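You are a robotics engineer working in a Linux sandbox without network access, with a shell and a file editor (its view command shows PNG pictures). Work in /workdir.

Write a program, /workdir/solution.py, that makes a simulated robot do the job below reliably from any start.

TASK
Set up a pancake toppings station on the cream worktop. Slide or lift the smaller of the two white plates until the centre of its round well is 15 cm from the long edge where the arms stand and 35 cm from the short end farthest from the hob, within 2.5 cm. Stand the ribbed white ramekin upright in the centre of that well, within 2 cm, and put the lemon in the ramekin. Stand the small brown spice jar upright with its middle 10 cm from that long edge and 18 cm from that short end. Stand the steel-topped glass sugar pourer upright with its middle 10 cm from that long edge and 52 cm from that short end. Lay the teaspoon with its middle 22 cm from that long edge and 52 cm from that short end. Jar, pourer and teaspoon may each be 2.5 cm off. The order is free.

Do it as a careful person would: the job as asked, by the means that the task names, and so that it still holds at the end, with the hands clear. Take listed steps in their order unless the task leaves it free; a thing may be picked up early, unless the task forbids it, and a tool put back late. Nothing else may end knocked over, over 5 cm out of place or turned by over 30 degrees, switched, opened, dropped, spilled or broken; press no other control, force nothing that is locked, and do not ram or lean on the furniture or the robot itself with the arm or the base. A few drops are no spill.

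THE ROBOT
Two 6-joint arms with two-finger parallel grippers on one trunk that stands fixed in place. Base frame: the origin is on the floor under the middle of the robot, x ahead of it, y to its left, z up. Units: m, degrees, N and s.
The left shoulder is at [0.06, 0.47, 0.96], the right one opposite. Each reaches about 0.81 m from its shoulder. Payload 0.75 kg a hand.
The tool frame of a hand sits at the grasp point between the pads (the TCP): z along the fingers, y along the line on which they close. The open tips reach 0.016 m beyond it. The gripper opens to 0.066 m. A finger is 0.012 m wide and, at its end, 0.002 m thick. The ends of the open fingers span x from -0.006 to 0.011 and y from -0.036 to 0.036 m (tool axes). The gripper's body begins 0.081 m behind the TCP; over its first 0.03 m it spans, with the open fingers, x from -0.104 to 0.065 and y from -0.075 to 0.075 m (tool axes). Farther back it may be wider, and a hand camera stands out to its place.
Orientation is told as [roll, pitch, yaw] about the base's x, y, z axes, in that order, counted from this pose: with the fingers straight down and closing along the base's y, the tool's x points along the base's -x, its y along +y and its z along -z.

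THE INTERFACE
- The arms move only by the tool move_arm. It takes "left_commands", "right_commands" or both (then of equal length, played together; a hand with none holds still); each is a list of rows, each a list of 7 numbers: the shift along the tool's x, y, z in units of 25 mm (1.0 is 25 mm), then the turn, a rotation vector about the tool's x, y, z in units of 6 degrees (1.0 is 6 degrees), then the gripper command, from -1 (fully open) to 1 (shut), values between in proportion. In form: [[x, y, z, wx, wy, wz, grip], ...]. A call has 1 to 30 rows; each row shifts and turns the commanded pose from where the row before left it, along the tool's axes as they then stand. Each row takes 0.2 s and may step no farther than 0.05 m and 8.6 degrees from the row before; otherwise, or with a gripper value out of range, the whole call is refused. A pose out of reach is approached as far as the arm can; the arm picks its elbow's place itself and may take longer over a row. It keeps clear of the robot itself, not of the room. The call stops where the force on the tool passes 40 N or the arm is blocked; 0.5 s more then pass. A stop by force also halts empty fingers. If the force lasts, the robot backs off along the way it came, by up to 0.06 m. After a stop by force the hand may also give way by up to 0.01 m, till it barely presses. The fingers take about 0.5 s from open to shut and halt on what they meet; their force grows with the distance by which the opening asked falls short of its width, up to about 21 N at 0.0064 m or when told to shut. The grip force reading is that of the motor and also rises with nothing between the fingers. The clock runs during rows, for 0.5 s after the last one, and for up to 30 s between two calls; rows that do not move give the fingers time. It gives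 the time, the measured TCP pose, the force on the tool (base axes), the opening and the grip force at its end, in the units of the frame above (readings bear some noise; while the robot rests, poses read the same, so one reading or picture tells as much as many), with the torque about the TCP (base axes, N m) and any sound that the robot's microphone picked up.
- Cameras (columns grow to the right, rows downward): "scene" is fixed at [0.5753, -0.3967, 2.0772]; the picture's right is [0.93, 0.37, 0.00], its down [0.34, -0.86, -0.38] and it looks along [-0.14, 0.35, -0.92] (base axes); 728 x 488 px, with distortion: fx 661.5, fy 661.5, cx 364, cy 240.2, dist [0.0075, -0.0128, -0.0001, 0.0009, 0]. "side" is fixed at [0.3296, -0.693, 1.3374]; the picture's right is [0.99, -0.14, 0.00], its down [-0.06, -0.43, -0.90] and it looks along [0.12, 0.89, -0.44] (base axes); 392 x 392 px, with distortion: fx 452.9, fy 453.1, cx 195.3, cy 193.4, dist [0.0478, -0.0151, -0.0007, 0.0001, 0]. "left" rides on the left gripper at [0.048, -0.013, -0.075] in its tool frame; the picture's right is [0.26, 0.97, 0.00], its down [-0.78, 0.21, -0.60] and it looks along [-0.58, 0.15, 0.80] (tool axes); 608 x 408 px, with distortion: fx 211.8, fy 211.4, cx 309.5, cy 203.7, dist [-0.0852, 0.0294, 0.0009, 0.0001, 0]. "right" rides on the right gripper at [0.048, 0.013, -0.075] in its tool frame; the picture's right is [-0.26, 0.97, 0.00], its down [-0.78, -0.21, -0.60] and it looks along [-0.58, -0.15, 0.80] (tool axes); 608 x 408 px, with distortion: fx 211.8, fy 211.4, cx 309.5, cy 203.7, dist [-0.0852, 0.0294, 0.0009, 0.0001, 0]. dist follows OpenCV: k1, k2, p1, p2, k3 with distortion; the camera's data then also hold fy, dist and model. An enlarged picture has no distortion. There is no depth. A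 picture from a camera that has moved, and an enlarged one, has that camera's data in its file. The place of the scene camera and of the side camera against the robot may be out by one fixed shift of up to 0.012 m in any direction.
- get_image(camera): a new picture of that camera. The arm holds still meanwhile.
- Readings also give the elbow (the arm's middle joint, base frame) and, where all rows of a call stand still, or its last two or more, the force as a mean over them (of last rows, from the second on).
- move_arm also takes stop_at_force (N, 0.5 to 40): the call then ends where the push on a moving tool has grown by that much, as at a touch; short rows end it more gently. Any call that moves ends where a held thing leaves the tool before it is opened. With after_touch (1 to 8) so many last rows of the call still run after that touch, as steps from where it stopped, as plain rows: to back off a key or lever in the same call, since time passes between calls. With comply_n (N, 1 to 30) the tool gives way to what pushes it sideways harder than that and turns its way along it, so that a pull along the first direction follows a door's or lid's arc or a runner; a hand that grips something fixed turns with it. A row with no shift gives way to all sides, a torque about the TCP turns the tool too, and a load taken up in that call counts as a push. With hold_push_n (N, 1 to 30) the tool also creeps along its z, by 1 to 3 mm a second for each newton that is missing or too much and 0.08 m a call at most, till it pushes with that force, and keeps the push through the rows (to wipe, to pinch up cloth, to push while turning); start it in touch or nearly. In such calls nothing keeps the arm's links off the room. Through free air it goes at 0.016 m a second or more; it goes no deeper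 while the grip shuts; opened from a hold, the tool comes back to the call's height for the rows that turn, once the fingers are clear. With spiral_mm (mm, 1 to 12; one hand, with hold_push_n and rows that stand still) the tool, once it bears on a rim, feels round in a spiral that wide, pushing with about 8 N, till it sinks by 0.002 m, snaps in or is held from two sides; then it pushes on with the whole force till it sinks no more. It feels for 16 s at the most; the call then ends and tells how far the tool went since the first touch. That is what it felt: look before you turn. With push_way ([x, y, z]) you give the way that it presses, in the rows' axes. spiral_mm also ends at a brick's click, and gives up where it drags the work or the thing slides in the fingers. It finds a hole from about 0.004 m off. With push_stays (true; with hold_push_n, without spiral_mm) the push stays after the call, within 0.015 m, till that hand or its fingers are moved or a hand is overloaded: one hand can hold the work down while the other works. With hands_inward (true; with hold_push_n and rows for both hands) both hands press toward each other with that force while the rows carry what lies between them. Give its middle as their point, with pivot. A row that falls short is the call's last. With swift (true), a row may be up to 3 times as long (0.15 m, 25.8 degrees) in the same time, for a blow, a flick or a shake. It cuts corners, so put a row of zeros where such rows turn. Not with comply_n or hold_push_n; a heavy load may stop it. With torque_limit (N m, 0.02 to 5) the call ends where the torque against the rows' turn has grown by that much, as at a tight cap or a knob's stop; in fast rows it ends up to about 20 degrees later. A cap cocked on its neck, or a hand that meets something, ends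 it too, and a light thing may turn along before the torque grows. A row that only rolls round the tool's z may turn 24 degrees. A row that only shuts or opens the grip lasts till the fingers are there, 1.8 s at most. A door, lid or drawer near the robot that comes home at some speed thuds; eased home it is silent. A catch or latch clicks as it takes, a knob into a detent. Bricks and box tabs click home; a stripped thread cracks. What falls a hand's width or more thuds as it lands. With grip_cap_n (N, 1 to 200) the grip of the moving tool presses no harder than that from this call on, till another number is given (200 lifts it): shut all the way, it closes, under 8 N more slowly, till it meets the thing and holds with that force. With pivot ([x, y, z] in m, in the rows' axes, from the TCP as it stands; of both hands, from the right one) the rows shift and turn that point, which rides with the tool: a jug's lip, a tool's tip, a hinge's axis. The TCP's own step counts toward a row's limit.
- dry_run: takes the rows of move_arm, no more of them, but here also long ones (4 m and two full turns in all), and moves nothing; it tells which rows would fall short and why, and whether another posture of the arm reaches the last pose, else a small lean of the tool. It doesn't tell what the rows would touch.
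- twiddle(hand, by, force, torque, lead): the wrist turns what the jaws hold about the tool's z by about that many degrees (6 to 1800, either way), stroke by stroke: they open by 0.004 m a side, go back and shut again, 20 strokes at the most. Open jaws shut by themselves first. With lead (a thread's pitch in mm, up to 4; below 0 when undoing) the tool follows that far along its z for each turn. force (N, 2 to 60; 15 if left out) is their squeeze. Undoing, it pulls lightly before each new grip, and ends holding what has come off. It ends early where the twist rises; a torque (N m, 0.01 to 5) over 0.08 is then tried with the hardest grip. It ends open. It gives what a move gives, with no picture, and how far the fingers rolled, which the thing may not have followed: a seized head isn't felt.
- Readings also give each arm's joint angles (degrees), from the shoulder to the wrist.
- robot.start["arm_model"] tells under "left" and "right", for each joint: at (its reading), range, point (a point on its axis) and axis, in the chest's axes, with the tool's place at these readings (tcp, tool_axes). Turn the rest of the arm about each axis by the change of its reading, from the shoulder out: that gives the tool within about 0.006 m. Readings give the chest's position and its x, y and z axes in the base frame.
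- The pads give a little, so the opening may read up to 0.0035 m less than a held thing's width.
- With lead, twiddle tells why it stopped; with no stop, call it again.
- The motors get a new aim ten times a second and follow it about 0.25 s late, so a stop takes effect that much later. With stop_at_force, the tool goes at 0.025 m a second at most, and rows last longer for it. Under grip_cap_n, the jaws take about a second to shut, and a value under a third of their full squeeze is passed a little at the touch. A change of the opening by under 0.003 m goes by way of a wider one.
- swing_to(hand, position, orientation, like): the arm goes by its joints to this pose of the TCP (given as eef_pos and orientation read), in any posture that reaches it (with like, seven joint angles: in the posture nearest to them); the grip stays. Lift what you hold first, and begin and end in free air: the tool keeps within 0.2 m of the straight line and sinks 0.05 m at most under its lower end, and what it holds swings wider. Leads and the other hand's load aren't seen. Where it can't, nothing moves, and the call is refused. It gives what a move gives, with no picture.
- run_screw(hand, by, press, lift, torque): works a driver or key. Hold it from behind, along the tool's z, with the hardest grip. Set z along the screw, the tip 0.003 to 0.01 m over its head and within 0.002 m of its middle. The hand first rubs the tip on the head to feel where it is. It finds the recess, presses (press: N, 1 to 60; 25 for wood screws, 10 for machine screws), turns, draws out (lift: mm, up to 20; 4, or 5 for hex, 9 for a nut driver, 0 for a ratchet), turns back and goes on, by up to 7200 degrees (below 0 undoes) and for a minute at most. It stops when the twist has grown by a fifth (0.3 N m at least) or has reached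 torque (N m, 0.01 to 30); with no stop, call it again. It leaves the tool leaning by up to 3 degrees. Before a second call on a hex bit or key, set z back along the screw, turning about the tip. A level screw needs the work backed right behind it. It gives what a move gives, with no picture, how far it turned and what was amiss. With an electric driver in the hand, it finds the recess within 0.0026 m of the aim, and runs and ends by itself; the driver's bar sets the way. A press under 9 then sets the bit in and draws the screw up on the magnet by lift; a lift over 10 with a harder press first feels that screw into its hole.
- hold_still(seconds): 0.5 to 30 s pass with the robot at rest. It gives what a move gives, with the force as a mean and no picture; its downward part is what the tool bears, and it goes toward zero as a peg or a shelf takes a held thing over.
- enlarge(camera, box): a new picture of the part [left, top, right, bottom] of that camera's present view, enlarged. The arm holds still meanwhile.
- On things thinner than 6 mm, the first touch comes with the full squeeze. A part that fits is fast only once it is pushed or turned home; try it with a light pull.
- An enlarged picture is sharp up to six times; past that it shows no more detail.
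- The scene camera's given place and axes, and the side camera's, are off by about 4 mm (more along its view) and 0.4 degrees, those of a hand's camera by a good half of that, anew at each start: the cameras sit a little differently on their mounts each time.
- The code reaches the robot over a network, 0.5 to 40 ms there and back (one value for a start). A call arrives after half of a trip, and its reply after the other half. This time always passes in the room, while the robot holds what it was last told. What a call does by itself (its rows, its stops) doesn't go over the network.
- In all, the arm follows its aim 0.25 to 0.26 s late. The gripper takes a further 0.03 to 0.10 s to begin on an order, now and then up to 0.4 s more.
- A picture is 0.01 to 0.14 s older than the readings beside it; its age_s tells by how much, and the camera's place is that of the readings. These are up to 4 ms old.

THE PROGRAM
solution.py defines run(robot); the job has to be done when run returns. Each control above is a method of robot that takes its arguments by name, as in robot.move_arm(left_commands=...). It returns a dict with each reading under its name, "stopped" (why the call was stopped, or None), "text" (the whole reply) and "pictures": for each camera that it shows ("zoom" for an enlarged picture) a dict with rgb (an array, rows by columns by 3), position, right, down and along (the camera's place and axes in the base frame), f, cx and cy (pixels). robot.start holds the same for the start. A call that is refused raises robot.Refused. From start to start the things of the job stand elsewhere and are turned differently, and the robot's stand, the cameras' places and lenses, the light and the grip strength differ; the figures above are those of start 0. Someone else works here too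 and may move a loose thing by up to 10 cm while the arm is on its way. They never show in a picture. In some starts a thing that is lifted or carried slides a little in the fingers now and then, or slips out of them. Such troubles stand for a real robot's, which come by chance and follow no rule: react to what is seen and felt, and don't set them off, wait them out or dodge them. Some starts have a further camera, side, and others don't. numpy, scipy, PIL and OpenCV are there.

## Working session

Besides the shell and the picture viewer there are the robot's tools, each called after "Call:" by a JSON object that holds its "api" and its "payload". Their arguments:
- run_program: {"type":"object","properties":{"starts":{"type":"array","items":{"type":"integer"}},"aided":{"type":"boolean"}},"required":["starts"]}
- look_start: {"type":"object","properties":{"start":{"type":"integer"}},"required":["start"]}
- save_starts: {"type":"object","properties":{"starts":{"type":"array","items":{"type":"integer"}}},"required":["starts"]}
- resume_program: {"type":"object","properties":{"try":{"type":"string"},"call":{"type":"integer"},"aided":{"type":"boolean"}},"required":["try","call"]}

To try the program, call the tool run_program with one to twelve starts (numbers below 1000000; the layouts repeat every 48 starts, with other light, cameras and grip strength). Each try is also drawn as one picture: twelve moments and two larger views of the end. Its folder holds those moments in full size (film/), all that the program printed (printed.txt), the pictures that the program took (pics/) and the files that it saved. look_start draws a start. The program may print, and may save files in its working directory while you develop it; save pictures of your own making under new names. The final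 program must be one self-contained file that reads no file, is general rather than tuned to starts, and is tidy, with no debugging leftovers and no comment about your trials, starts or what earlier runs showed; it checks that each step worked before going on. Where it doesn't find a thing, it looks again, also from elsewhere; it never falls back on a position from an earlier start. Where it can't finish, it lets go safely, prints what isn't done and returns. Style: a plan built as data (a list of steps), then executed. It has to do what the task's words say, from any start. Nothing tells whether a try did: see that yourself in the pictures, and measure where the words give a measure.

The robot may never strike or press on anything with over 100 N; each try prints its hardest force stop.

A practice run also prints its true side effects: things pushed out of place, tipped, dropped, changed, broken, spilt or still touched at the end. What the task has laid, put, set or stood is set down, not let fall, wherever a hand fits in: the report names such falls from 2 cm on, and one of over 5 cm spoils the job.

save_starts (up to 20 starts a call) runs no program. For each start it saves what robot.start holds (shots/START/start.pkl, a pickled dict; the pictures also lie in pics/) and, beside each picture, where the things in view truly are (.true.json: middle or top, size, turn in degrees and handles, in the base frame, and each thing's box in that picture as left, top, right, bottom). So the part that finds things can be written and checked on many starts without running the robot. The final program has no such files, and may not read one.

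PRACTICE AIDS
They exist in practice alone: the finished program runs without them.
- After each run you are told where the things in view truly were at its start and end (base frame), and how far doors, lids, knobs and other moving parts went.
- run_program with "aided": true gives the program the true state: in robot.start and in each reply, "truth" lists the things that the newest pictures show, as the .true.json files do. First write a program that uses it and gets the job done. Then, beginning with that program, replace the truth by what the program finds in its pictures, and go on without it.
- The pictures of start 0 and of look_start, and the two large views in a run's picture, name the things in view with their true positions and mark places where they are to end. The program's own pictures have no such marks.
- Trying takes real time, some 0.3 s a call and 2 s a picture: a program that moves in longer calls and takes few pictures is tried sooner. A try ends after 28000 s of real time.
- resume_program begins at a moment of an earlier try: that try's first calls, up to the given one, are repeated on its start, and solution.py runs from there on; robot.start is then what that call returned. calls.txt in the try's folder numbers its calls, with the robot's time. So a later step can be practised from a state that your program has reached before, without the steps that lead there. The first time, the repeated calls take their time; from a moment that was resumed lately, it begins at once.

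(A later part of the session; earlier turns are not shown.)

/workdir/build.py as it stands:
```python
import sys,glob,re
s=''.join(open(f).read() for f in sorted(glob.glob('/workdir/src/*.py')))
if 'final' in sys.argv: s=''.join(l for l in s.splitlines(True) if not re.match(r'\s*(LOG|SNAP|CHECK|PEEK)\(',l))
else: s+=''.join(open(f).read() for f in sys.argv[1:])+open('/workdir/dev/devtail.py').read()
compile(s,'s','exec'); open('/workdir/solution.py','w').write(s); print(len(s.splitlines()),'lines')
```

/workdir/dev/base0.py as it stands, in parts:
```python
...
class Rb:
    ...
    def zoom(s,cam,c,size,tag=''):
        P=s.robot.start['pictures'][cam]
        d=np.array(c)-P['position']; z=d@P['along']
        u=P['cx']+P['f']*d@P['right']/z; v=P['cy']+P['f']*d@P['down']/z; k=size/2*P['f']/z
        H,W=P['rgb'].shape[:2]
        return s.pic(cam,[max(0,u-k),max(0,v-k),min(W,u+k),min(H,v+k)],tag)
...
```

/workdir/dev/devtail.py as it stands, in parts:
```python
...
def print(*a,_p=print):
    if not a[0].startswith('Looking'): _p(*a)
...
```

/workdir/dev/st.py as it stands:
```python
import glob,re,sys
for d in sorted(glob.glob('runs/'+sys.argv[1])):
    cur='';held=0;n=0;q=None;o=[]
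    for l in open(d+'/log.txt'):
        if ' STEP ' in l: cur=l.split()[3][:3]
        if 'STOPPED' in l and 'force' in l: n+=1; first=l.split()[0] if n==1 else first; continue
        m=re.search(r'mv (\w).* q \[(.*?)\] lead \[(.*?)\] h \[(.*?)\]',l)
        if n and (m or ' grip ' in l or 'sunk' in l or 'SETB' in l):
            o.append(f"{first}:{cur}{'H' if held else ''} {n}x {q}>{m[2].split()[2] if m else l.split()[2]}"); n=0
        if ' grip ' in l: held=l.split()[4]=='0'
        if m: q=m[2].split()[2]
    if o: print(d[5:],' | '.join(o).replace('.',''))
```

```bash
cd /workdir && python3 dev/st.py '034*' | cut -c1-230; grep -n "STOPPED" runs/034_start154/log.txt | cut -c1-20; W=170 ./lg '034_start154' 'STEP|mv|STOP|sunk|grip|peek' 35 66
```

```text
034_start154 53:spoH 2x 25>29 | 58:spoH 3x 25>49
034_start173 101:spo 1x 44>grip
82: 53   114 STOPPED
83: 54   115 STOPPED
91: 58   119 STOPPED
92: 59   120 STOPPED
93: 60   122 STOPPED
== runs/034_start154
35 STEP spoon left cost 6.6 to [0.28 0.49] skew -50 x -34 op 66 | tilt 45 lean 0 q[-40 -18 28 0 37 4] | tilt 35 lean 0 q[-36 -36 59 26 40 -38]
36 mv l [0.565 0.051 1.035] err [-0.4 -1.5 -6.9 0.2 1.2 -0.2] q [-40 -42 41 -0 49 4] lead [0 0 0] h [1 -1] F [-22 18 -5]
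38 mv l [0.573 0.044 0.917] err [-0.4 -0.2 1.3 -0.1 -0.3 0.3] q [-40 -37 53 1 30 4] lead [0 0 0] h [1 1] F [5 -3 6]
40 mv l [0.589 0.03 0.896] err [-1.7 -0.3 -2 0.2 0.2 -0] q [-40 -30 46 1 31 4] lead [0 0 0] h [1 -1] F [-24 18 0]
42 mv l [0.6 0.021 0.882] err [0.6 0.5 -0.5 0.1 0.2 -0.2] q [-40 -25 39 -0 33 5] lead [0 0 0] h [1 -1] F [-24 20 1]
44 mv l [0.603 0.018 0.879] err [0.1 1.1 -0.2 0 0.2 0.1] q [-40 -24 37 0 33 4] lead [0 0 0] h [1 -1] F [-17 15 2]
45 mv l [0.613 0.009 0.867] err [0.2 -1.2 2.7 -0.2 -0.1 0] q [-40 -19 28 1 37 4] lead [0 0 0] h [1 -1] contact F [-26 24 2]
46 sunk -0.0 z 0.8702 [-22.0, 19.0, 9.3]
47 peek spoon [0.619, -0.036, 0.857] tilt 0 yaw -90.0 [0.85, 0.864] hand [0.614 0.002 0.87] w 0.0659
49 grip l 0.016 -> 0.016
50 sunk 0.3 z 0.8699 [-16.5, 16.6, 10.4]
51 grip l 0 -> 0.0013
52 mv l [0.62 0.007 0.894] err [-0.3 -2.4 -18.2 0.1 0.4 0.2] q [-40 -17 25 1 37 3] lead [0 3 18] h [-1 -1] F [-9 6 -8]
53 STOPPED [-18.9, 15.2, -1.5] [0.2, 0.8, 0.5] row 5 (left hand): the force on the tool passed its limit at 40 N 
54 STOPPED [-8.6, 7.2, -0.1] [0.2, 0.5, 1.0] row 3 (left hand): the force on the tool passed its limit at 40 N 
55 mv l [0.62 0.007 0.894] err [-1.4 2.6 -11.4 0.4 -0.6 0.2] q [-40 -20 29 2 35 3] lead [1 -2 16] h [-1 -1] F [12 -11 -8]
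56 mv l [0.62 0.007 0.894] err [0.1 -0.4 5.2 -0.1 -0.3 -0.5] q [-40 -20 25 0 38 5] lead [1 -1 11] h [1 -1] F [-26 21 -2]
57 peek spoon [0.654, -0.028, 0.891] tilt 86 yaw -51.0 [0.869, 0.913] hand [0.621 0.003 0.896] w 0.0013
58 STOPPED [-27.2, 22.3, -1.0] [2.4, 0.2, 0.8] row 4 (left hand): the force on the tool passed its limit at 40 N 
59 STOPPED [-23.1, 20.2, -1.7] [0.9, 0.7, 0.8] row 5 (left hand): the force on the tool passed its limit at 40 N 
60 STOPPED [-12.1, 9.6, -0.2] [-0.5, 0.7, -0.5] row 6 (left hand): the force on the tool passed its limit at 40 N 
61 mv l [0.613 0.088 0.902] err [-1.2 1.2 -13.7 0.3 0.3 0] q [-38 -32 49 16 34 -19] lead [1 -1 15] h [-1 1] F [22 -19 -5]
62 mv l [0.613 0.088 0.902] err [1.2 1 -0 -0.1 0 0.1] q [-37 -33 48 15 36 -18] lead [0 -2 15] h [-1 -1] F [-2 1 -8]
63 peek spoon [0.653, 0.064, 0.892] tilt 88 yaw -35.0 [0.877, 0.906] hand [0.613 0.084 0.902] w 0.0013
64 mv l [0.604 0.164 0.91] err [-0.4 -0.7 2.9 -0.7 -0.1 0] q [-34 -41 58 24 41 -35] lead [1 -1 12] h [-1 1] F [17 -12 -5]
65 peek spoon [0.647, 0.15, 0.898] tilt 89 yaw -20.0 [0.878, 0.918] hand [0.603 0.159 0.913] w 0.0013
66 mv l [0.604 0.164 0.89] err [1.8 -0.1 9.5 -0.6 -0.9 0.3] q [-34 -40 60 26 39 -37] lead [-1 -1 3] h [1 1] F [4 -2 7]
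```

```bash
cd /workdir && python3 build.py final && grep -nE "LOG|SNAP|PEEK|CHECK|truth|open\(|pickle|trial|start [0-9]" solution.py; awk 'length>120' solution.py | wc -l; grep -n "print(" solution.py; python3 -c "import solution"; md5sum solution.py
```

```text
1451 lines
0
113:    def footprint(self):
1443:            print(f"Looking again: {trouble}.")
1451:            print(f"Not done: the {step.name} is not seen at its place.")
5ea64467da0cacf0e07c7681faa6b65c  solution.py
```

Call:
{"api": "run_program", "payload": {"starts": [36,37,38,39,40,41,42,43,44,45,46,47]}}

```text
start 36: the program ran to its end; ended at 318 s after 181 calls; force stops 0; side effects: none; picture: runs/035_start36/film.png
truly, at the start (base frame, m): side plate middle [0.41, 0.05, 0.86], turned 180.0 degrees; island worktop top [0.68, 0.4, 0.85], turned 180.0 degrees; ramekin middle [0.356, -0.279, 0.873], turned -170.0 degrees; spice jar middle [0.465, -0.203, 0.9], turned -164.0 degrees; sugar pourer middle [0.648, 0.125, 0.917], turned -50.0 degrees; lemon middle [0.673, -0.226, 0.878], turned 127.0 degrees; teaspoon middle [0.619, -0.05, 0.857], turned -90.0 degrees; lid middle [0.465, -0.203, 0.944], turned -164.0 degrees
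truly, at the end (base frame, m): side plate middle [0.452, -0.045, 0.86], turned -179.0 degrees; island worktop top [0.68, 0.4, 0.85], turned 180.0 degrees; ramekin middle [0.451, -0.043, 0.879], turned -152.0 degrees; spice jar middle [0.401, -0.218, 0.9], turned -164.0 degrees; sugar pourer middle [0.403, 0.118, 0.917], turned -49.0 degrees; lemon middle [0.456, -0.042, 0.897], turned 77.0 degrees; teaspoon middle [0.524, 0.12, 0.857], turned -69.0 degrees; lid middle [0.401, -0.218, 0.944], turned -164.0 degrees; bottle cap middle [0.405, 0.515, 1.056], turned 162.0 degrees; batter bottle middle [0.405, 0.515, 0.956], turned 162.0 degrees

start 37: the program ran to its end; ended at 510 s after 300 calls; force stops 0; side effects: none; picture: runs/035_start37/film.png
truly, at the start (base frame, m): side plate middle [0.41, 0.0, 0.86], turned -180.0 degrees; island worktop top [0.68, 0.35, 0.85], turned -180.0 degrees; ramekin middle [0.393, -0.338, 0.873], turned 20.0 degrees; spice jar middle [0.496, -0.371, 0.9], turned -130.0 degrees; sugar pourer middle [0.484, 0.202, 0.917], turned -176.0 degrees; lemon middle [0.596, -0.297, 0.878], turned -155.0 degrees; teaspoon middle [0.549, -0.122, 0.857], turned -90.0 degrees; bottle cap middle [0.405, 0.465, 1.056], turned 162.0 degrees; batter bottle middle [0.405, 0.465, 0.956], turned 162.0 degrees; lid middle [0.496, -0.371, 0.944], turned -130.0 degrees; pancake maker heat dial middle [0.456, 0.792, 0.894], turned to 0.0 degrees (shut 0.0, open 180.0); pancake middle [0.609, 0.74, 0.917]; dinner plate middle [0.705, 0.35, 0.861], turned -180.0 degrees; pancake maker middle [0.609, 0.745, 0.883], turned 163.0 degrees
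truly, at the end (base frame, m): side plate middle [0.451, -0.096, 0.86], turned 179.0 degrees; island worktop top [0.68, 0.35, 0.85], turned -180.0 degrees; ramekin middle [0.449, -0.093, 0.879], turned 41.0 degrees; spice jar middle [0.403, -0.266, 0.9], turned -115.0 degrees; sugar pourer middle [0.4, 0.074, 0.917], turned 164.0 degrees; lemon middle [0.446, -0.094, 0.896], turned -117.0 degrees; teaspoon middle [0.524, 0.077, 0.857], turned 13.0 degrees; lid middle [0.403, -0.266, 0.944], turned -115.0 degrees; bottle cap middle [0.405, 0.465, 1.056], turned 162.0 degrees; batter bottle middle [0.405, 0.465, 0.956], turned 162.0 degrees
truly, parts that move: pancake maker heat dial turns from 0 (shut) to 180 (open) degrees: 0 at the start, 0 to 0 on the way, 0 at the end
Looking again: the spoon is not where it was.
Looking again: stopped in row 12 (left hand): the held thing left the tool; the commanded pose is now the measured one.

start 38: the program ran to its end; ended at 304 s after 192 calls; force stops 0; side effects: none; picture: runs/035_start38/film.png
truly, at the start (base frame, m): side plate middle [0.41, 0.05, 0.86], turned -180.0 degrees; ramekin middle [0.353, -0.335, 0.873], turned 110.0 degrees; spice jar middle [0.51, -0.193, 0.9], turned -87.0 degrees; sugar pourer middle [0.452, 0.219, 0.917], turned -112.0 degrees; lemon middle [0.628, -0.308, 0.878], turned 73.0 degrees; teaspoon middle [0.614, -0.02, 0.857], turned -90.0 degrees; lid middle [0.51, -0.193, 0.944], turned -87.0 degrees
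truly, at the end (base frame, m): side plate middle [0.454, -0.045, 0.86], turned -179.0 degrees; island worktop top [0.68, 0.4, 0.85], turned -180.0 degrees; ramekin middle [0.452, -0.045, 0.879], turned 143.0 degrees; spice jar middle [0.401, -0.218, 0.9], turned -87.0 degrees; sugar pourer middle [0.401, 0.121, 0.917], turned -122.0 degrees; lemon middle [0.448, -0.042, 0.896], turned 79.0 degrees; teaspoon middle [0.529, 0.115, 0.857], turned -67.0 degrees; lid middle [0.401, -0.218, 0.944], turned -87.0 degrees; bottle cap middle [0.405, 0.515, 1.056], turned 162.0 degrees; batter bottle middle [0.405, 0.515, 0.956], turned 162.0 degrees
Looking again: the ramekin is not where it was.

start 39: the program ran to its end; ended at 304 s after 189 calls; force stops 0; side effects: none; picture: runs/035_start39/film.png
truly, at the start (base frame, m): side plate middle [0.41, 0.1, 0.86], turned 180.0 degrees; island worktop top [0.68, 0.45, 0.85], turned 180.0 degrees; ramekin middle [0.371, -0.264, 0.873], turned 44.0 degrees; spice jar middle [0.474, -0.224, 0.9], turned -157.0 degrees; sugar pourer middle [0.637, 0.242, 0.917], turned -139.0 degrees; lemon middle [0.61, -0.282, 0.878], turned -112.0 degrees; teaspoon middle [0.62, -0.018, 0.857], turned -90.0 degrees; lid middle [0.474, -0.224, 0.944], turned -157.0 degrees
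truly, at the end (base frame, m): side plate middle [0.453, -0.002, 0.86], turned 180.0 degrees; island worktop top [0.68, 0.45, 0.85], turned 180.0 degrees; ramekin middle [0.45, -0.001, 0.879], turned 65.0 degrees; spice jar middle [0.401, -0.169, 0.9], turned -147.0 degrees; sugar pourer middle [0.402, 0.17, 0.917], turned -159.0 degrees; lemon middle [0.451, 0.002, 0.897], turned -117.0 degrees; teaspoon middle [0.521, 0.16, 0.857], turned -83.0 degrees; lid middle [0.401, -0.169, 0.944], turned -147.0 degrees

start 40: the program ran to its end; ended at 327 s after 207 calls; force stops 0; side effects: none; picture: runs/035_start40/film.png
truly, at the start (base frame, m): side plate middle [0.41, 0.05, 0.86], turned 180.0 degrees; island worktop top [0.68, 0.4, 0.85], turned 180.0 degrees; ramekin middle [0.383, -0.31, 0.873], turned -150.0 degrees; spice jar middle [0.509, -0.225, 0.9], turned 64.0 degrees; sugar pourer middle [0.613, 0.155, 0.917], turned -133.0 degrees; lemon middle [0.674, -0.191, 0.878], turned 1.0 degrees; teaspoon middle [0.563, 0.0, 0.857], turned -90.0 degrees; lid middle [0.509, -0.225, 0.944], turned 64.0 degrees
truly, at the end (base frame, m): side plate middle [0.453, -0.044, 0.86], turned -173.0 degrees; island worktop top [0.68, 0.4, 0.85], turned 180.0 degrees; ramekin middle [0.447, -0.045, 0.879], turned -127.0 degrees; spice jar middle [0.402, -0.217, 0.9], turned 74.0 degrees; sugar pourer middle [0.404, 0.119, 0.917], turned -154.0 degrees; lemon middle [0.443, -0.044, 0.898], turned 18.0 degrees; teaspoon middle [0.523, 0.121, 0.857], turned -95.0 degrees; lid middle [0.402, -0.217, 0.944], turned 74.0 degrees; bottle cap middle [0.405, 0.515, 1.056], turned 162.0 degrees

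start 41: the program ran to its end; ended at 286 s after 183 calls; force stops 0; side effects: none; picture: runs/035_start41/film.png
truly, at the start (base frame, m): side plate middle [0.41, 0.15, 0.86], turned 180.0 degrees; island worktop top [0.68, 0.5, 0.85], turned 180.0 degrees; ramekin middle [0.367, -0.162, 0.873], turned 174.0 degrees; spice jar middle [0.452, -0.164, 0.9], turned -94.0 degrees; sugar pourer middle [0.506, 0.396, 0.917], turned 137.0 degrees; lemon middle [0.54, -0.231, 0.878], turned -151.0 degrees; teaspoon middle [0.619, 0.166, 0.857], turned -90.0 degrees; lid middle [0.452, -0.164, 0.944], turned -94.0 degrees; bottle cap middle [0.405, 0.615, 1.056], turned 162.0 degrees; batter bottle middle [0.405, 0.615, 0.956], turned 162.0 degrees
truly, at the end (base frame, m): side plate middle [0.454, 0.05, 0.86], turned -177.0 degrees; island worktop top [0.68, 0.5, 0.85], turned 180.0 degrees; ramekin middle [0.455, 0.049, 0.879], turned -180.0 degrees; spice jar middle [0.402, -0.117, 0.9], turned -84.0 degrees; sugar pourer middle [0.403, 0.222, 0.917], turned 107.0 degrees; lemon middle [0.459, 0.052, 0.898], turned -140.0 degrees; teaspoon middle [0.524, 0.218, 0.857], turned -46.0 degrees; lid middle [0.402, -0.117, 0.944], turned -84.0 degrees

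start 42: the program ran to its end; ended at 415 s after 241 calls; force stops 0; side effects: none; picture: runs/035_start42/film.png
truly, at the start (base frame, m): side plate middle [0.41, 0.05, 0.86], turned -180.0 degrees; island worktop top [0.68, 0.4, 0.85], turned -180.0 degrees; ramekin middle [0.356, -0.327, 0.873], turned 3.0 degrees; spice jar middle [0.532, -0.334, 0.9], turned 19.0 degrees; sugar pourer middle [0.458, 0.216, 0.917], turned 97.0 degrees; lemon middle [0.631, -0.213, 0.878], turned -69.0 degrees; teaspoon middle [0.626, -0.065, 0.857], turned -90.0 degrees; lid middle [0.532, -0.334, 0.944], turned 19.0 degrees
truly, at the end (base frame, m): side plate middle [0.452, -0.044, 0.86], turned 178.0 degrees; island worktop top [0.68, 0.4, 0.85], turned -180.0 degrees; ramekin middle [0.449, -0.046, 0.879], turned 24.0 degrees; spice jar middle [0.404, -0.219, 0.9], turned 40.0 degrees; sugar pourer middle [0.399, 0.12, 0.917], turned 86.0 degrees; lemon middle [0.45, -0.048, 0.895], turned 0.0 degrees; teaspoon middle [0.524, 0.125, 0.857], turned 14.0 degrees; lid middle [0.404, -0.219, 0.944], turned 40.0 degrees; bottle cap middle [0.405, 0.515, 1.056], turned 162.0 degrees; batter bottle middle [0.405, 0.515, 0.956], turned 162.0 degrees
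Looking again: the spoon is not where it was.

start 43: the program ran to its end; ended at 292 s after 185 calls; force stops 0; side effects: none; picture: runs/035_start43/film.png
truly, at the start (base frame, m): side plate middle [0.46, 0.05, 0.86], turned -180.0 degrees; island worktop top [0.73, 0.4, 0.85], turned -180.0 degrees; ramekin middle [0.472, -0.329, 0.873], turned -132.0 degrees; spice jar middle [0.615, -0.188, 0.9], turned -18.0 degrees; sugar pourer middle [0.497, 0.21, 0.917], turned -152.0 degrees; lemon middle [0.706, -0.182, 0.878], turned 134.0 degrees; teaspoon middle [0.664, 0.139, 0.857], turned -90.0 degrees; lid middle [0.615, -0.188, 0.944], turned -18.0 degrees
truly, at the end (base frame, m): side plate middle [0.5, -0.047, 0.86], turned 180.0 degrees; island worktop top [0.73, 0.4, 0.85], turned -180.0 degrees; ramekin middle [0.499, -0.048, 0.879], turned -114.0 degrees; spice jar middle [0.452, -0.218, 0.9], turned -8.0 degrees; sugar pourer middle [0.45, 0.119, 0.917], turned -163.0 degrees; lemon middle [0.496, -0.051, 0.898], turned -169.0 degrees; teaspoon middle [0.578, 0.108, 0.857], turned -78.0 degrees; lid middle [0.452, -0.218, 0.944], turned -8.0 degrees; bottle cap middle [0.455, 0.515, 1.056], turned 162.0 degrees

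start 44: the program ran to its end; ended at 406 s after 239 calls; force stops 0; side effects: none; picture: runs/035_start44/film.png
truly, at the start (base frame, m): side plate middle [0.41, 0.0, 0.86], turned 180.0 degrees; island worktop top [0.68, 0.35, 0.85], turned 180.0 degrees; ramekin middle [0.357, -0.338, 0.873], turned -20.0 degrees; spice jar middle [0.526, -0.327, 0.9], turned 172.0 degrees; sugar pourer middle [0.649, 0.103, 0.917], turned -150.0 degrees; lemon middle [0.706, -0.244, 0.878], turned 32.0 degrees; teaspoon middle [0.564, -0.173, 0.857], turned -90.0 degrees; bottle cap middle [0.405, 0.465, 1.056], turned 162.0 degrees; batter bottle middle [0.405, 0.465, 0.956], turned 162.0 degrees; lid middle [0.526, -0.327, 0.944], turned 172.0 degrees; pancake maker heat dial middle [0.456, 0.791, 0.894], turned to 0.0 degrees (shut 0.0, open 180.0)
truly, at the end (base frame, m): side plate middle [0.453, -0.094, 0.86], turned -177.0 degrees; island worktop top [0.68, 0.35, 0.85], turned 180.0 degrees; ramekin middle [0.452, -0.095, 0.879], turned 0.0 degrees; spice jar middle [0.403, -0.268, 0.9], turned -178.0 degrees; sugar pourer middle [0.401, 0.069, 0.917], turned -179.0 degrees; lemon middle [0.45, -0.099, 0.898], turned 70.0 degrees; teaspoon middle [0.528, 0.064, 0.857], turned 27.0 degrees; lid middle [0.403, -0.268, 0.944], turned -178.0 degrees; bottle cap middle [0.405, 0.465, 1.056], turned 162.0 degrees; batter bottle middle [0.405, 0.465, 0.956], turned 162.0 degrees
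truly, parts that move: pancake maker heat dial turns from 0 (shut) to 180 (open) degrees: 0 at the start, 0 to 0 on the way, 0 at the end

start 45: the program ran to its end; ended at 396 s after 230 calls; force stops 0; side effects: none; picture: runs/035_start45/film.png
truly, at the start (base frame, m): side plate middle [0.41, 0.05, 0.86], turned -180.0 degrees; island worktop top [0.68, 0.4, 0.85], turned -180.0 degrees; ramekin middle [0.345, -0.247, 0.873], turned 86.0 degrees; spice jar middle [0.501, -0.296, 0.9], turned 157.0 degrees; sugar pourer middle [0.462, 0.237, 0.917], turned 62.0 degrees; lemon middle [0.617, -0.355, 0.878], turned 121.0 degrees; teaspoon middle [0.612, -0.059, 0.857], turned -90.0 degrees; lid middle [0.501, -0.296, 0.944], turned 157.0 degrees
truly, at the end (base frame, m): side plate middle [0.452, -0.047, 0.86], turned -180.0 degrees; island worktop top [0.68, 0.4, 0.85], turned -180.0 degrees; ramekin middle [0.453, -0.047, 0.879], turned 100.0 degrees; spice jar middle [0.401, -0.221, 0.9], turned 167.0 degrees; sugar pourer middle [0.399, 0.117, 0.917], turned 33.0 degrees; lemon middle [0.457, -0.047, 0.898], turned -178.0 degrees; teaspoon middle [0.528, 0.122, 0.857], turned -58.0 degrees; lid middle [0.401, -0.221, 0.944], turned 167.0 degrees; bottle cap middle [0.405, 0.515, 1.056], turned 162.0 degrees
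Looking again: the spoon is not in the fingers.

start 46: the program ran to its end; ended at 400 s after 228 calls; force stops 0; side effects: none; picture: runs/035_start46/film.png
truly, at the start (base frame, m): side plate middle [0.41, 0.0, 0.86], turned 180.0 degrees; island worktop top [0.68, 0.35, 0.85], turned 180.0 degrees; ramekin middle [0.362, -0.38, 0.873], turned 158.0 degrees; spice jar middle [0.509, -0.411, 0.9], turned -137.0 degrees; sugar pourer middle [0.462, 0.161, 0.917], turned 82.0 degrees; lemon middle [0.551, -0.3, 0.878], turned 117.0 degrees; teaspoon middle [0.617, -0.15, 0.857], turned -90.0 degrees; lid middle [0.509, -0.411, 0.944], turned -137.0 degrees
truly, at the end (base frame, m): side plate middle [0.451, -0.095, 0.86], turned 180.0 degrees; island worktop top [0.68, 0.35, 0.85], turned 180.0 degrees; ramekin middle [0.446, -0.096, 0.879], turned -176.0 degrees; spice jar middle [0.398, -0.267, 0.9], turned -117.0 degrees; sugar pourer middle [0.399, 0.07, 0.917], turned 72.0 degrees; lemon middle [0.446, -0.094, 0.895], turned 60.0 degrees; teaspoon middle [0.526, 0.069, 0.857], turned 25.0 degrees; lid middle [0.398, -0.267, 0.944], turned -117.0 degrees; bottle cap middle [0.405, 0.465, 1.056], turned 162.0 degrees; batter bottle middle [0.405, 0.465, 0.956], turned 162.0 degrees
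Looking again: the spoon is not where it was.
Looking again: the spoon is not where it was.

start 47: the program ran to its end; ended at 286 s after 186 calls; force stops 0; side effects: none; picture: runs/035_start47/film.png
truly, at the start (base frame, m): side plate middle [0.41, 0.05, 0.86], turned -180.0 degrees; island worktop top [0.68, 0.4, 0.85], turned -180.0 degrees; ramekin middle [0.361, -0.32, 0.873], turned 84.0 degrees; spice jar middle [0.491, -0.332, 0.9], turned 87.0 degrees; sugar pourer middle [0.593, 0.205, 0.917], turned -1.0 degrees; lemon middle [0.586, -0.302, 0.878], turned -31.0 degrees; teaspoon middle [0.618, 0.085, 0.857], turned -90.0 degrees; lid middle [0.491, -0.332, 0.944], turned 87.0 degrees
truly, at the end (base frame, m): side plate middle [0.451, -0.046, 0.86], turned 180.0 degrees; island worktop top [0.68, 0.4, 0.85], turned -180.0 degrees; ramekin middle [0.449, -0.046, 0.879], turned 101.0 degrees; spice jar middle [0.398, -0.224, 0.9], turned 107.0 degrees; sugar pourer middle [0.403, 0.122, 0.917], turned -21.0 degrees; lemon middle [0.451, -0.045, 0.895], turned 17.0 degrees; teaspoon middle [0.524, 0.116, 0.857], turned -79.0 degrees; lid middle [0.398, -0.224, 0.944], turned 107.0 degrees; bottle cap middle [0.405, 0.515, 1.056], turned 162.0 degrees; batter bottle middle [0.405, 0.515, 0.956], turned 162.0 degrees
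```

```bash
cd /workdir && python3 - <<'E'
import numpy as np, cv2, glob
# worktop top, plate, ramekin, jar, pourer, lemon, spoon (true end x,y in mm)
D={36:(680,400,452,-45,451,-43,401,-218,403,118,456,-42,524,120),
37:(680,350,451,-96,449,-93,403,-266,400,74,446,-94,524,77),
38:(680,400,454,-45,452,-45,401,-218,401,121,448,-42,529,115),
39:(680,450,453,-2,450,-1,401,-169,402,170,451,2,521,160),
40:(680,400,453,-44,447,-45,402,-217,404,119,443,-44,523,121),
41:(680,500,454,50,455,49,402,-117,403,222,459,52,524,218),
42:(680,400,452,-44,449,-46,404,-219,399,120,450,-48,524,125),
43:(730,400,500,-47,499,-48,452,-218,450,119,496,-51,578,108),
44:(680,350,453,-94,452,-95,403,-268,401,69,450,-99,528,64),
45:(680,400,452,-47,453,-47,401,-221,399,117,457,-47,528,122),
46:(680,350,451,-95,446,-96,398,-267,399,70,446,-94,526,69),
47:(680,400,451,-46,449,-46,398,-224,403,122,451,-45,524,116)}
T=[]
for s,v in D.items():
    w,p,r,j,o,l,t=np.reshape(v,(7,2)); c=w-[380,800]; n=lambda a:round(float(np.hypot(*a)))
    print(s,'plate',n(p-c-[150,350]),'ramekin',n(r-p),'lemon',n(l-r),'jar',n(j-c-[100,180]),'pourer',n(o-c-[100,520]),'spoon',n(t-c-[220,520]))
    im=cv2.imread(sorted(glob.glob(f'runs/035_start{s}/pics/*zoom.png'))[-1]); im=cv2.resize(im,(400,267),interpolation=cv2.INTER_AREA)
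    cv2.putText(im,str(s),(5,22),0,.7,(0,0,255),2); T.append(im)
cv2.imwrite('v/end035.png',np.vstack([np.hstack(T[i:i+4]) for i in (0,4,8)]))
E
grep -n "left the tool" runs/035_start37/calls.txt | cut -c1-200; grep -n enlarge runs/035_start37/calls.txt | cut -d: -f2 | tr '\n' ';'
```

```text
36 plate 5 ramekin 2 lemon 5 jar 2 pourer 4 spoon 4
37 plate 4 ramekin 4 lemon 3 jar 5 pourer 4 spoon 8
38 plate 6 ramekin 2 lemon 5 jar 2 pourer 1 spoon 10
39 plate 4 ramekin 3 lemon 3 jar 1 pourer 2 spoon 10
40 plate 7 ramekin 6 lemon 4 jar 4 pourer 4 spoon 3
41 plate 4 ramekin 1 lemon 5 jar 4 pourer 4 spoon 4
42 plate 6 ramekin 4 lemon 2 jar 4 pourer 1 spoon 6
43 plate 3 ramekin 1 lemon 4 jar 3 pourer 1 spoon 14
44 plate 7 ramekin 1 lemon 4 jar 4 pourer 1 spoon 10
45 plate 4 ramekin 1 lemon 4 jar 1 pourer 3 spoon 8
46 plate 5 ramekin 5 lemon 2 jar 4 pourer 1 spoon 6
47 plate 4 ramekin 2 lemon 2 jar 4 pourer 4 spoon 6
6 10.9 s enlarge;33 89.1 s enlarge;69 147.1 s enlarge;77 162.9 s enlarge;103 204.9 s enlarge;137 258.7 s enlarge;158 294.1 s enlarge;187 342.3 s enlarge;212 378.4 s enlarge;243 423.9 s enlarge;270 464.0 s enlarge;300 510.4 s enlarge;
```

View /workdir/v/end035.png

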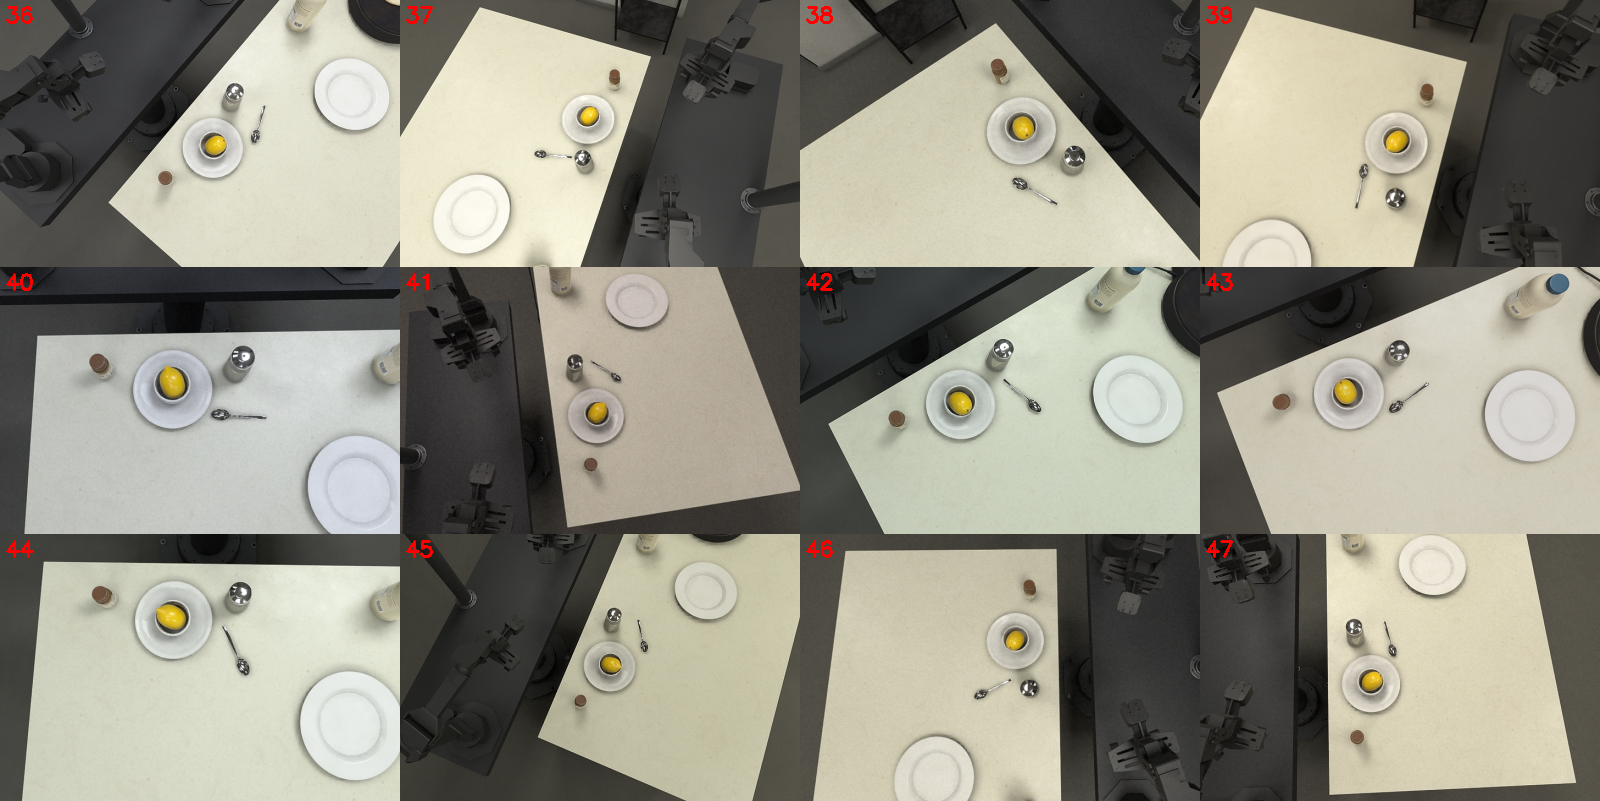

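View /workdir/runs/035_start37/film.png

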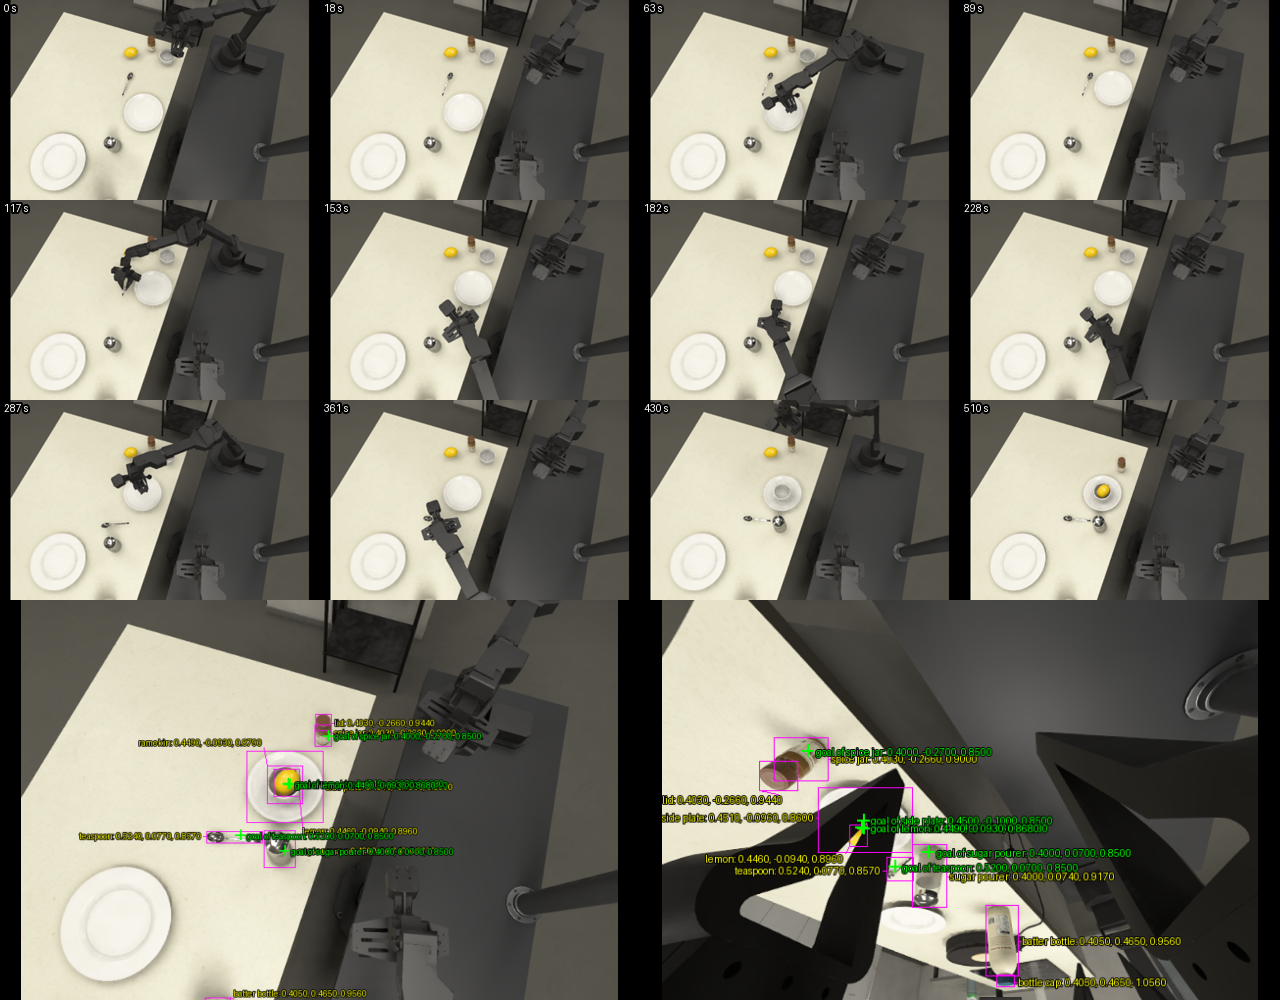

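```bash
cd /workdir && python3 - <<'E'
import numpy as np, cv2, glob
F=sorted(glob.glob('runs/035_start37/pics/*zoom.png'))[1:9]; T=[]
for f in F:
    im=cv2.imread(f)[90:420,150:480].copy(); cv2.putText(im,f.split('/')[-1][:3],(5,22),0,.7,(0,0,255),2); T.append(im)
cv2.imwrite('v/s37.png',np.vstack([np.hstack(T[:4]),np.hstack(T[4:])]))
E
sed -n '88,103p;172,187p' runs/035_start37/calls.txt | cut -c1-60 | paste - - - -; md5sum solution.py
```

```text
88 179.3 s move_arm	89 181.8 s move_arm	90 183.3 s move_arm	91 184.1 s move_arm
92 185.4 s move_arm	93 188.0 s move_arm	94 189.3 s move_arm	95 191.0 s move_arm
96 191.1 s get_image	97 194.0 s move_arm	98 195.4 s move_arm	99 198.3 s move_arm
100 200.0 s move_arm	101 203.6 s move_arm	102 204.9 s move_arm	103 204.9 s enlarge
172 316.6 s move_arm	173 319.1 s move_arm	174 320.4 s move_arm	175 322.0 s move_arm
176 322.0 s get_image	177 323.8 s move_arm	178 324.9 s move_arm	179 326.3 s move_arm
180 328.8 s move_arm	181 330.4 s move_arm	182 331.7 s move_arm	183 334.7 s move_arm
184 336.6 s move_arm	185 340.9 s move_arm	186 342.3 s move_arm	187 342.3 s enlarge
5ea64467da0cacf0e07c7681faa6b65c  solution.py
```

View /workdir/v/s37.png

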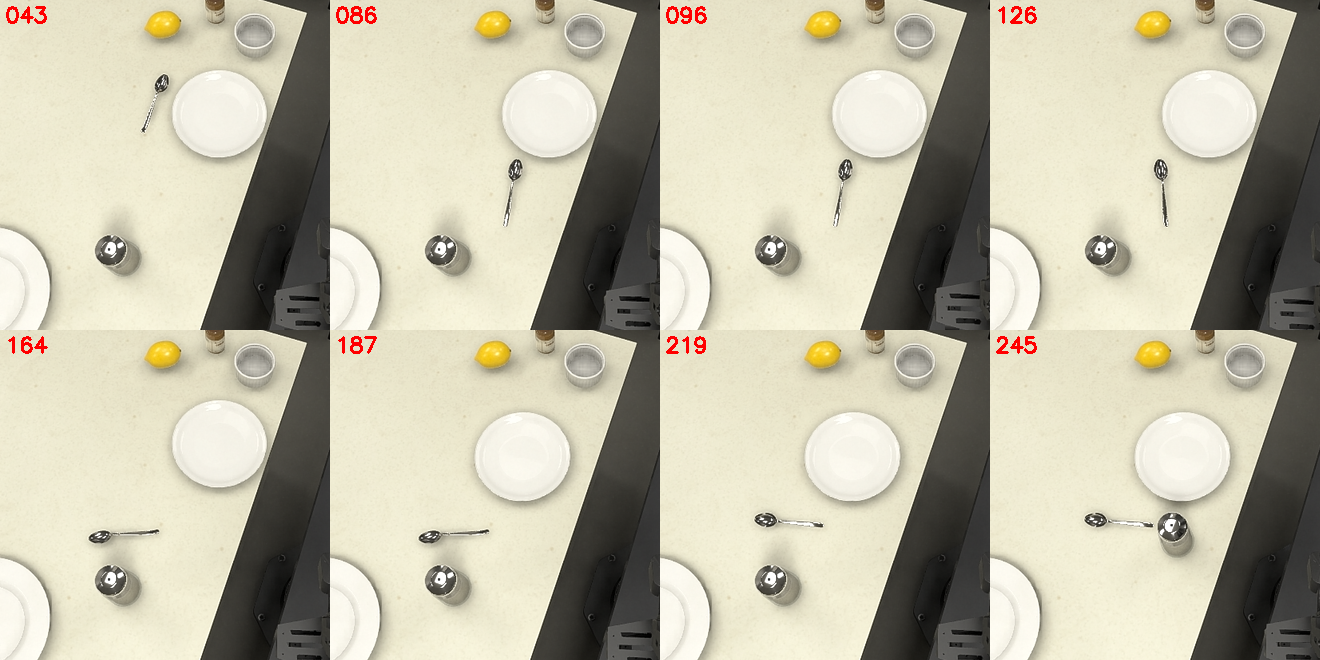

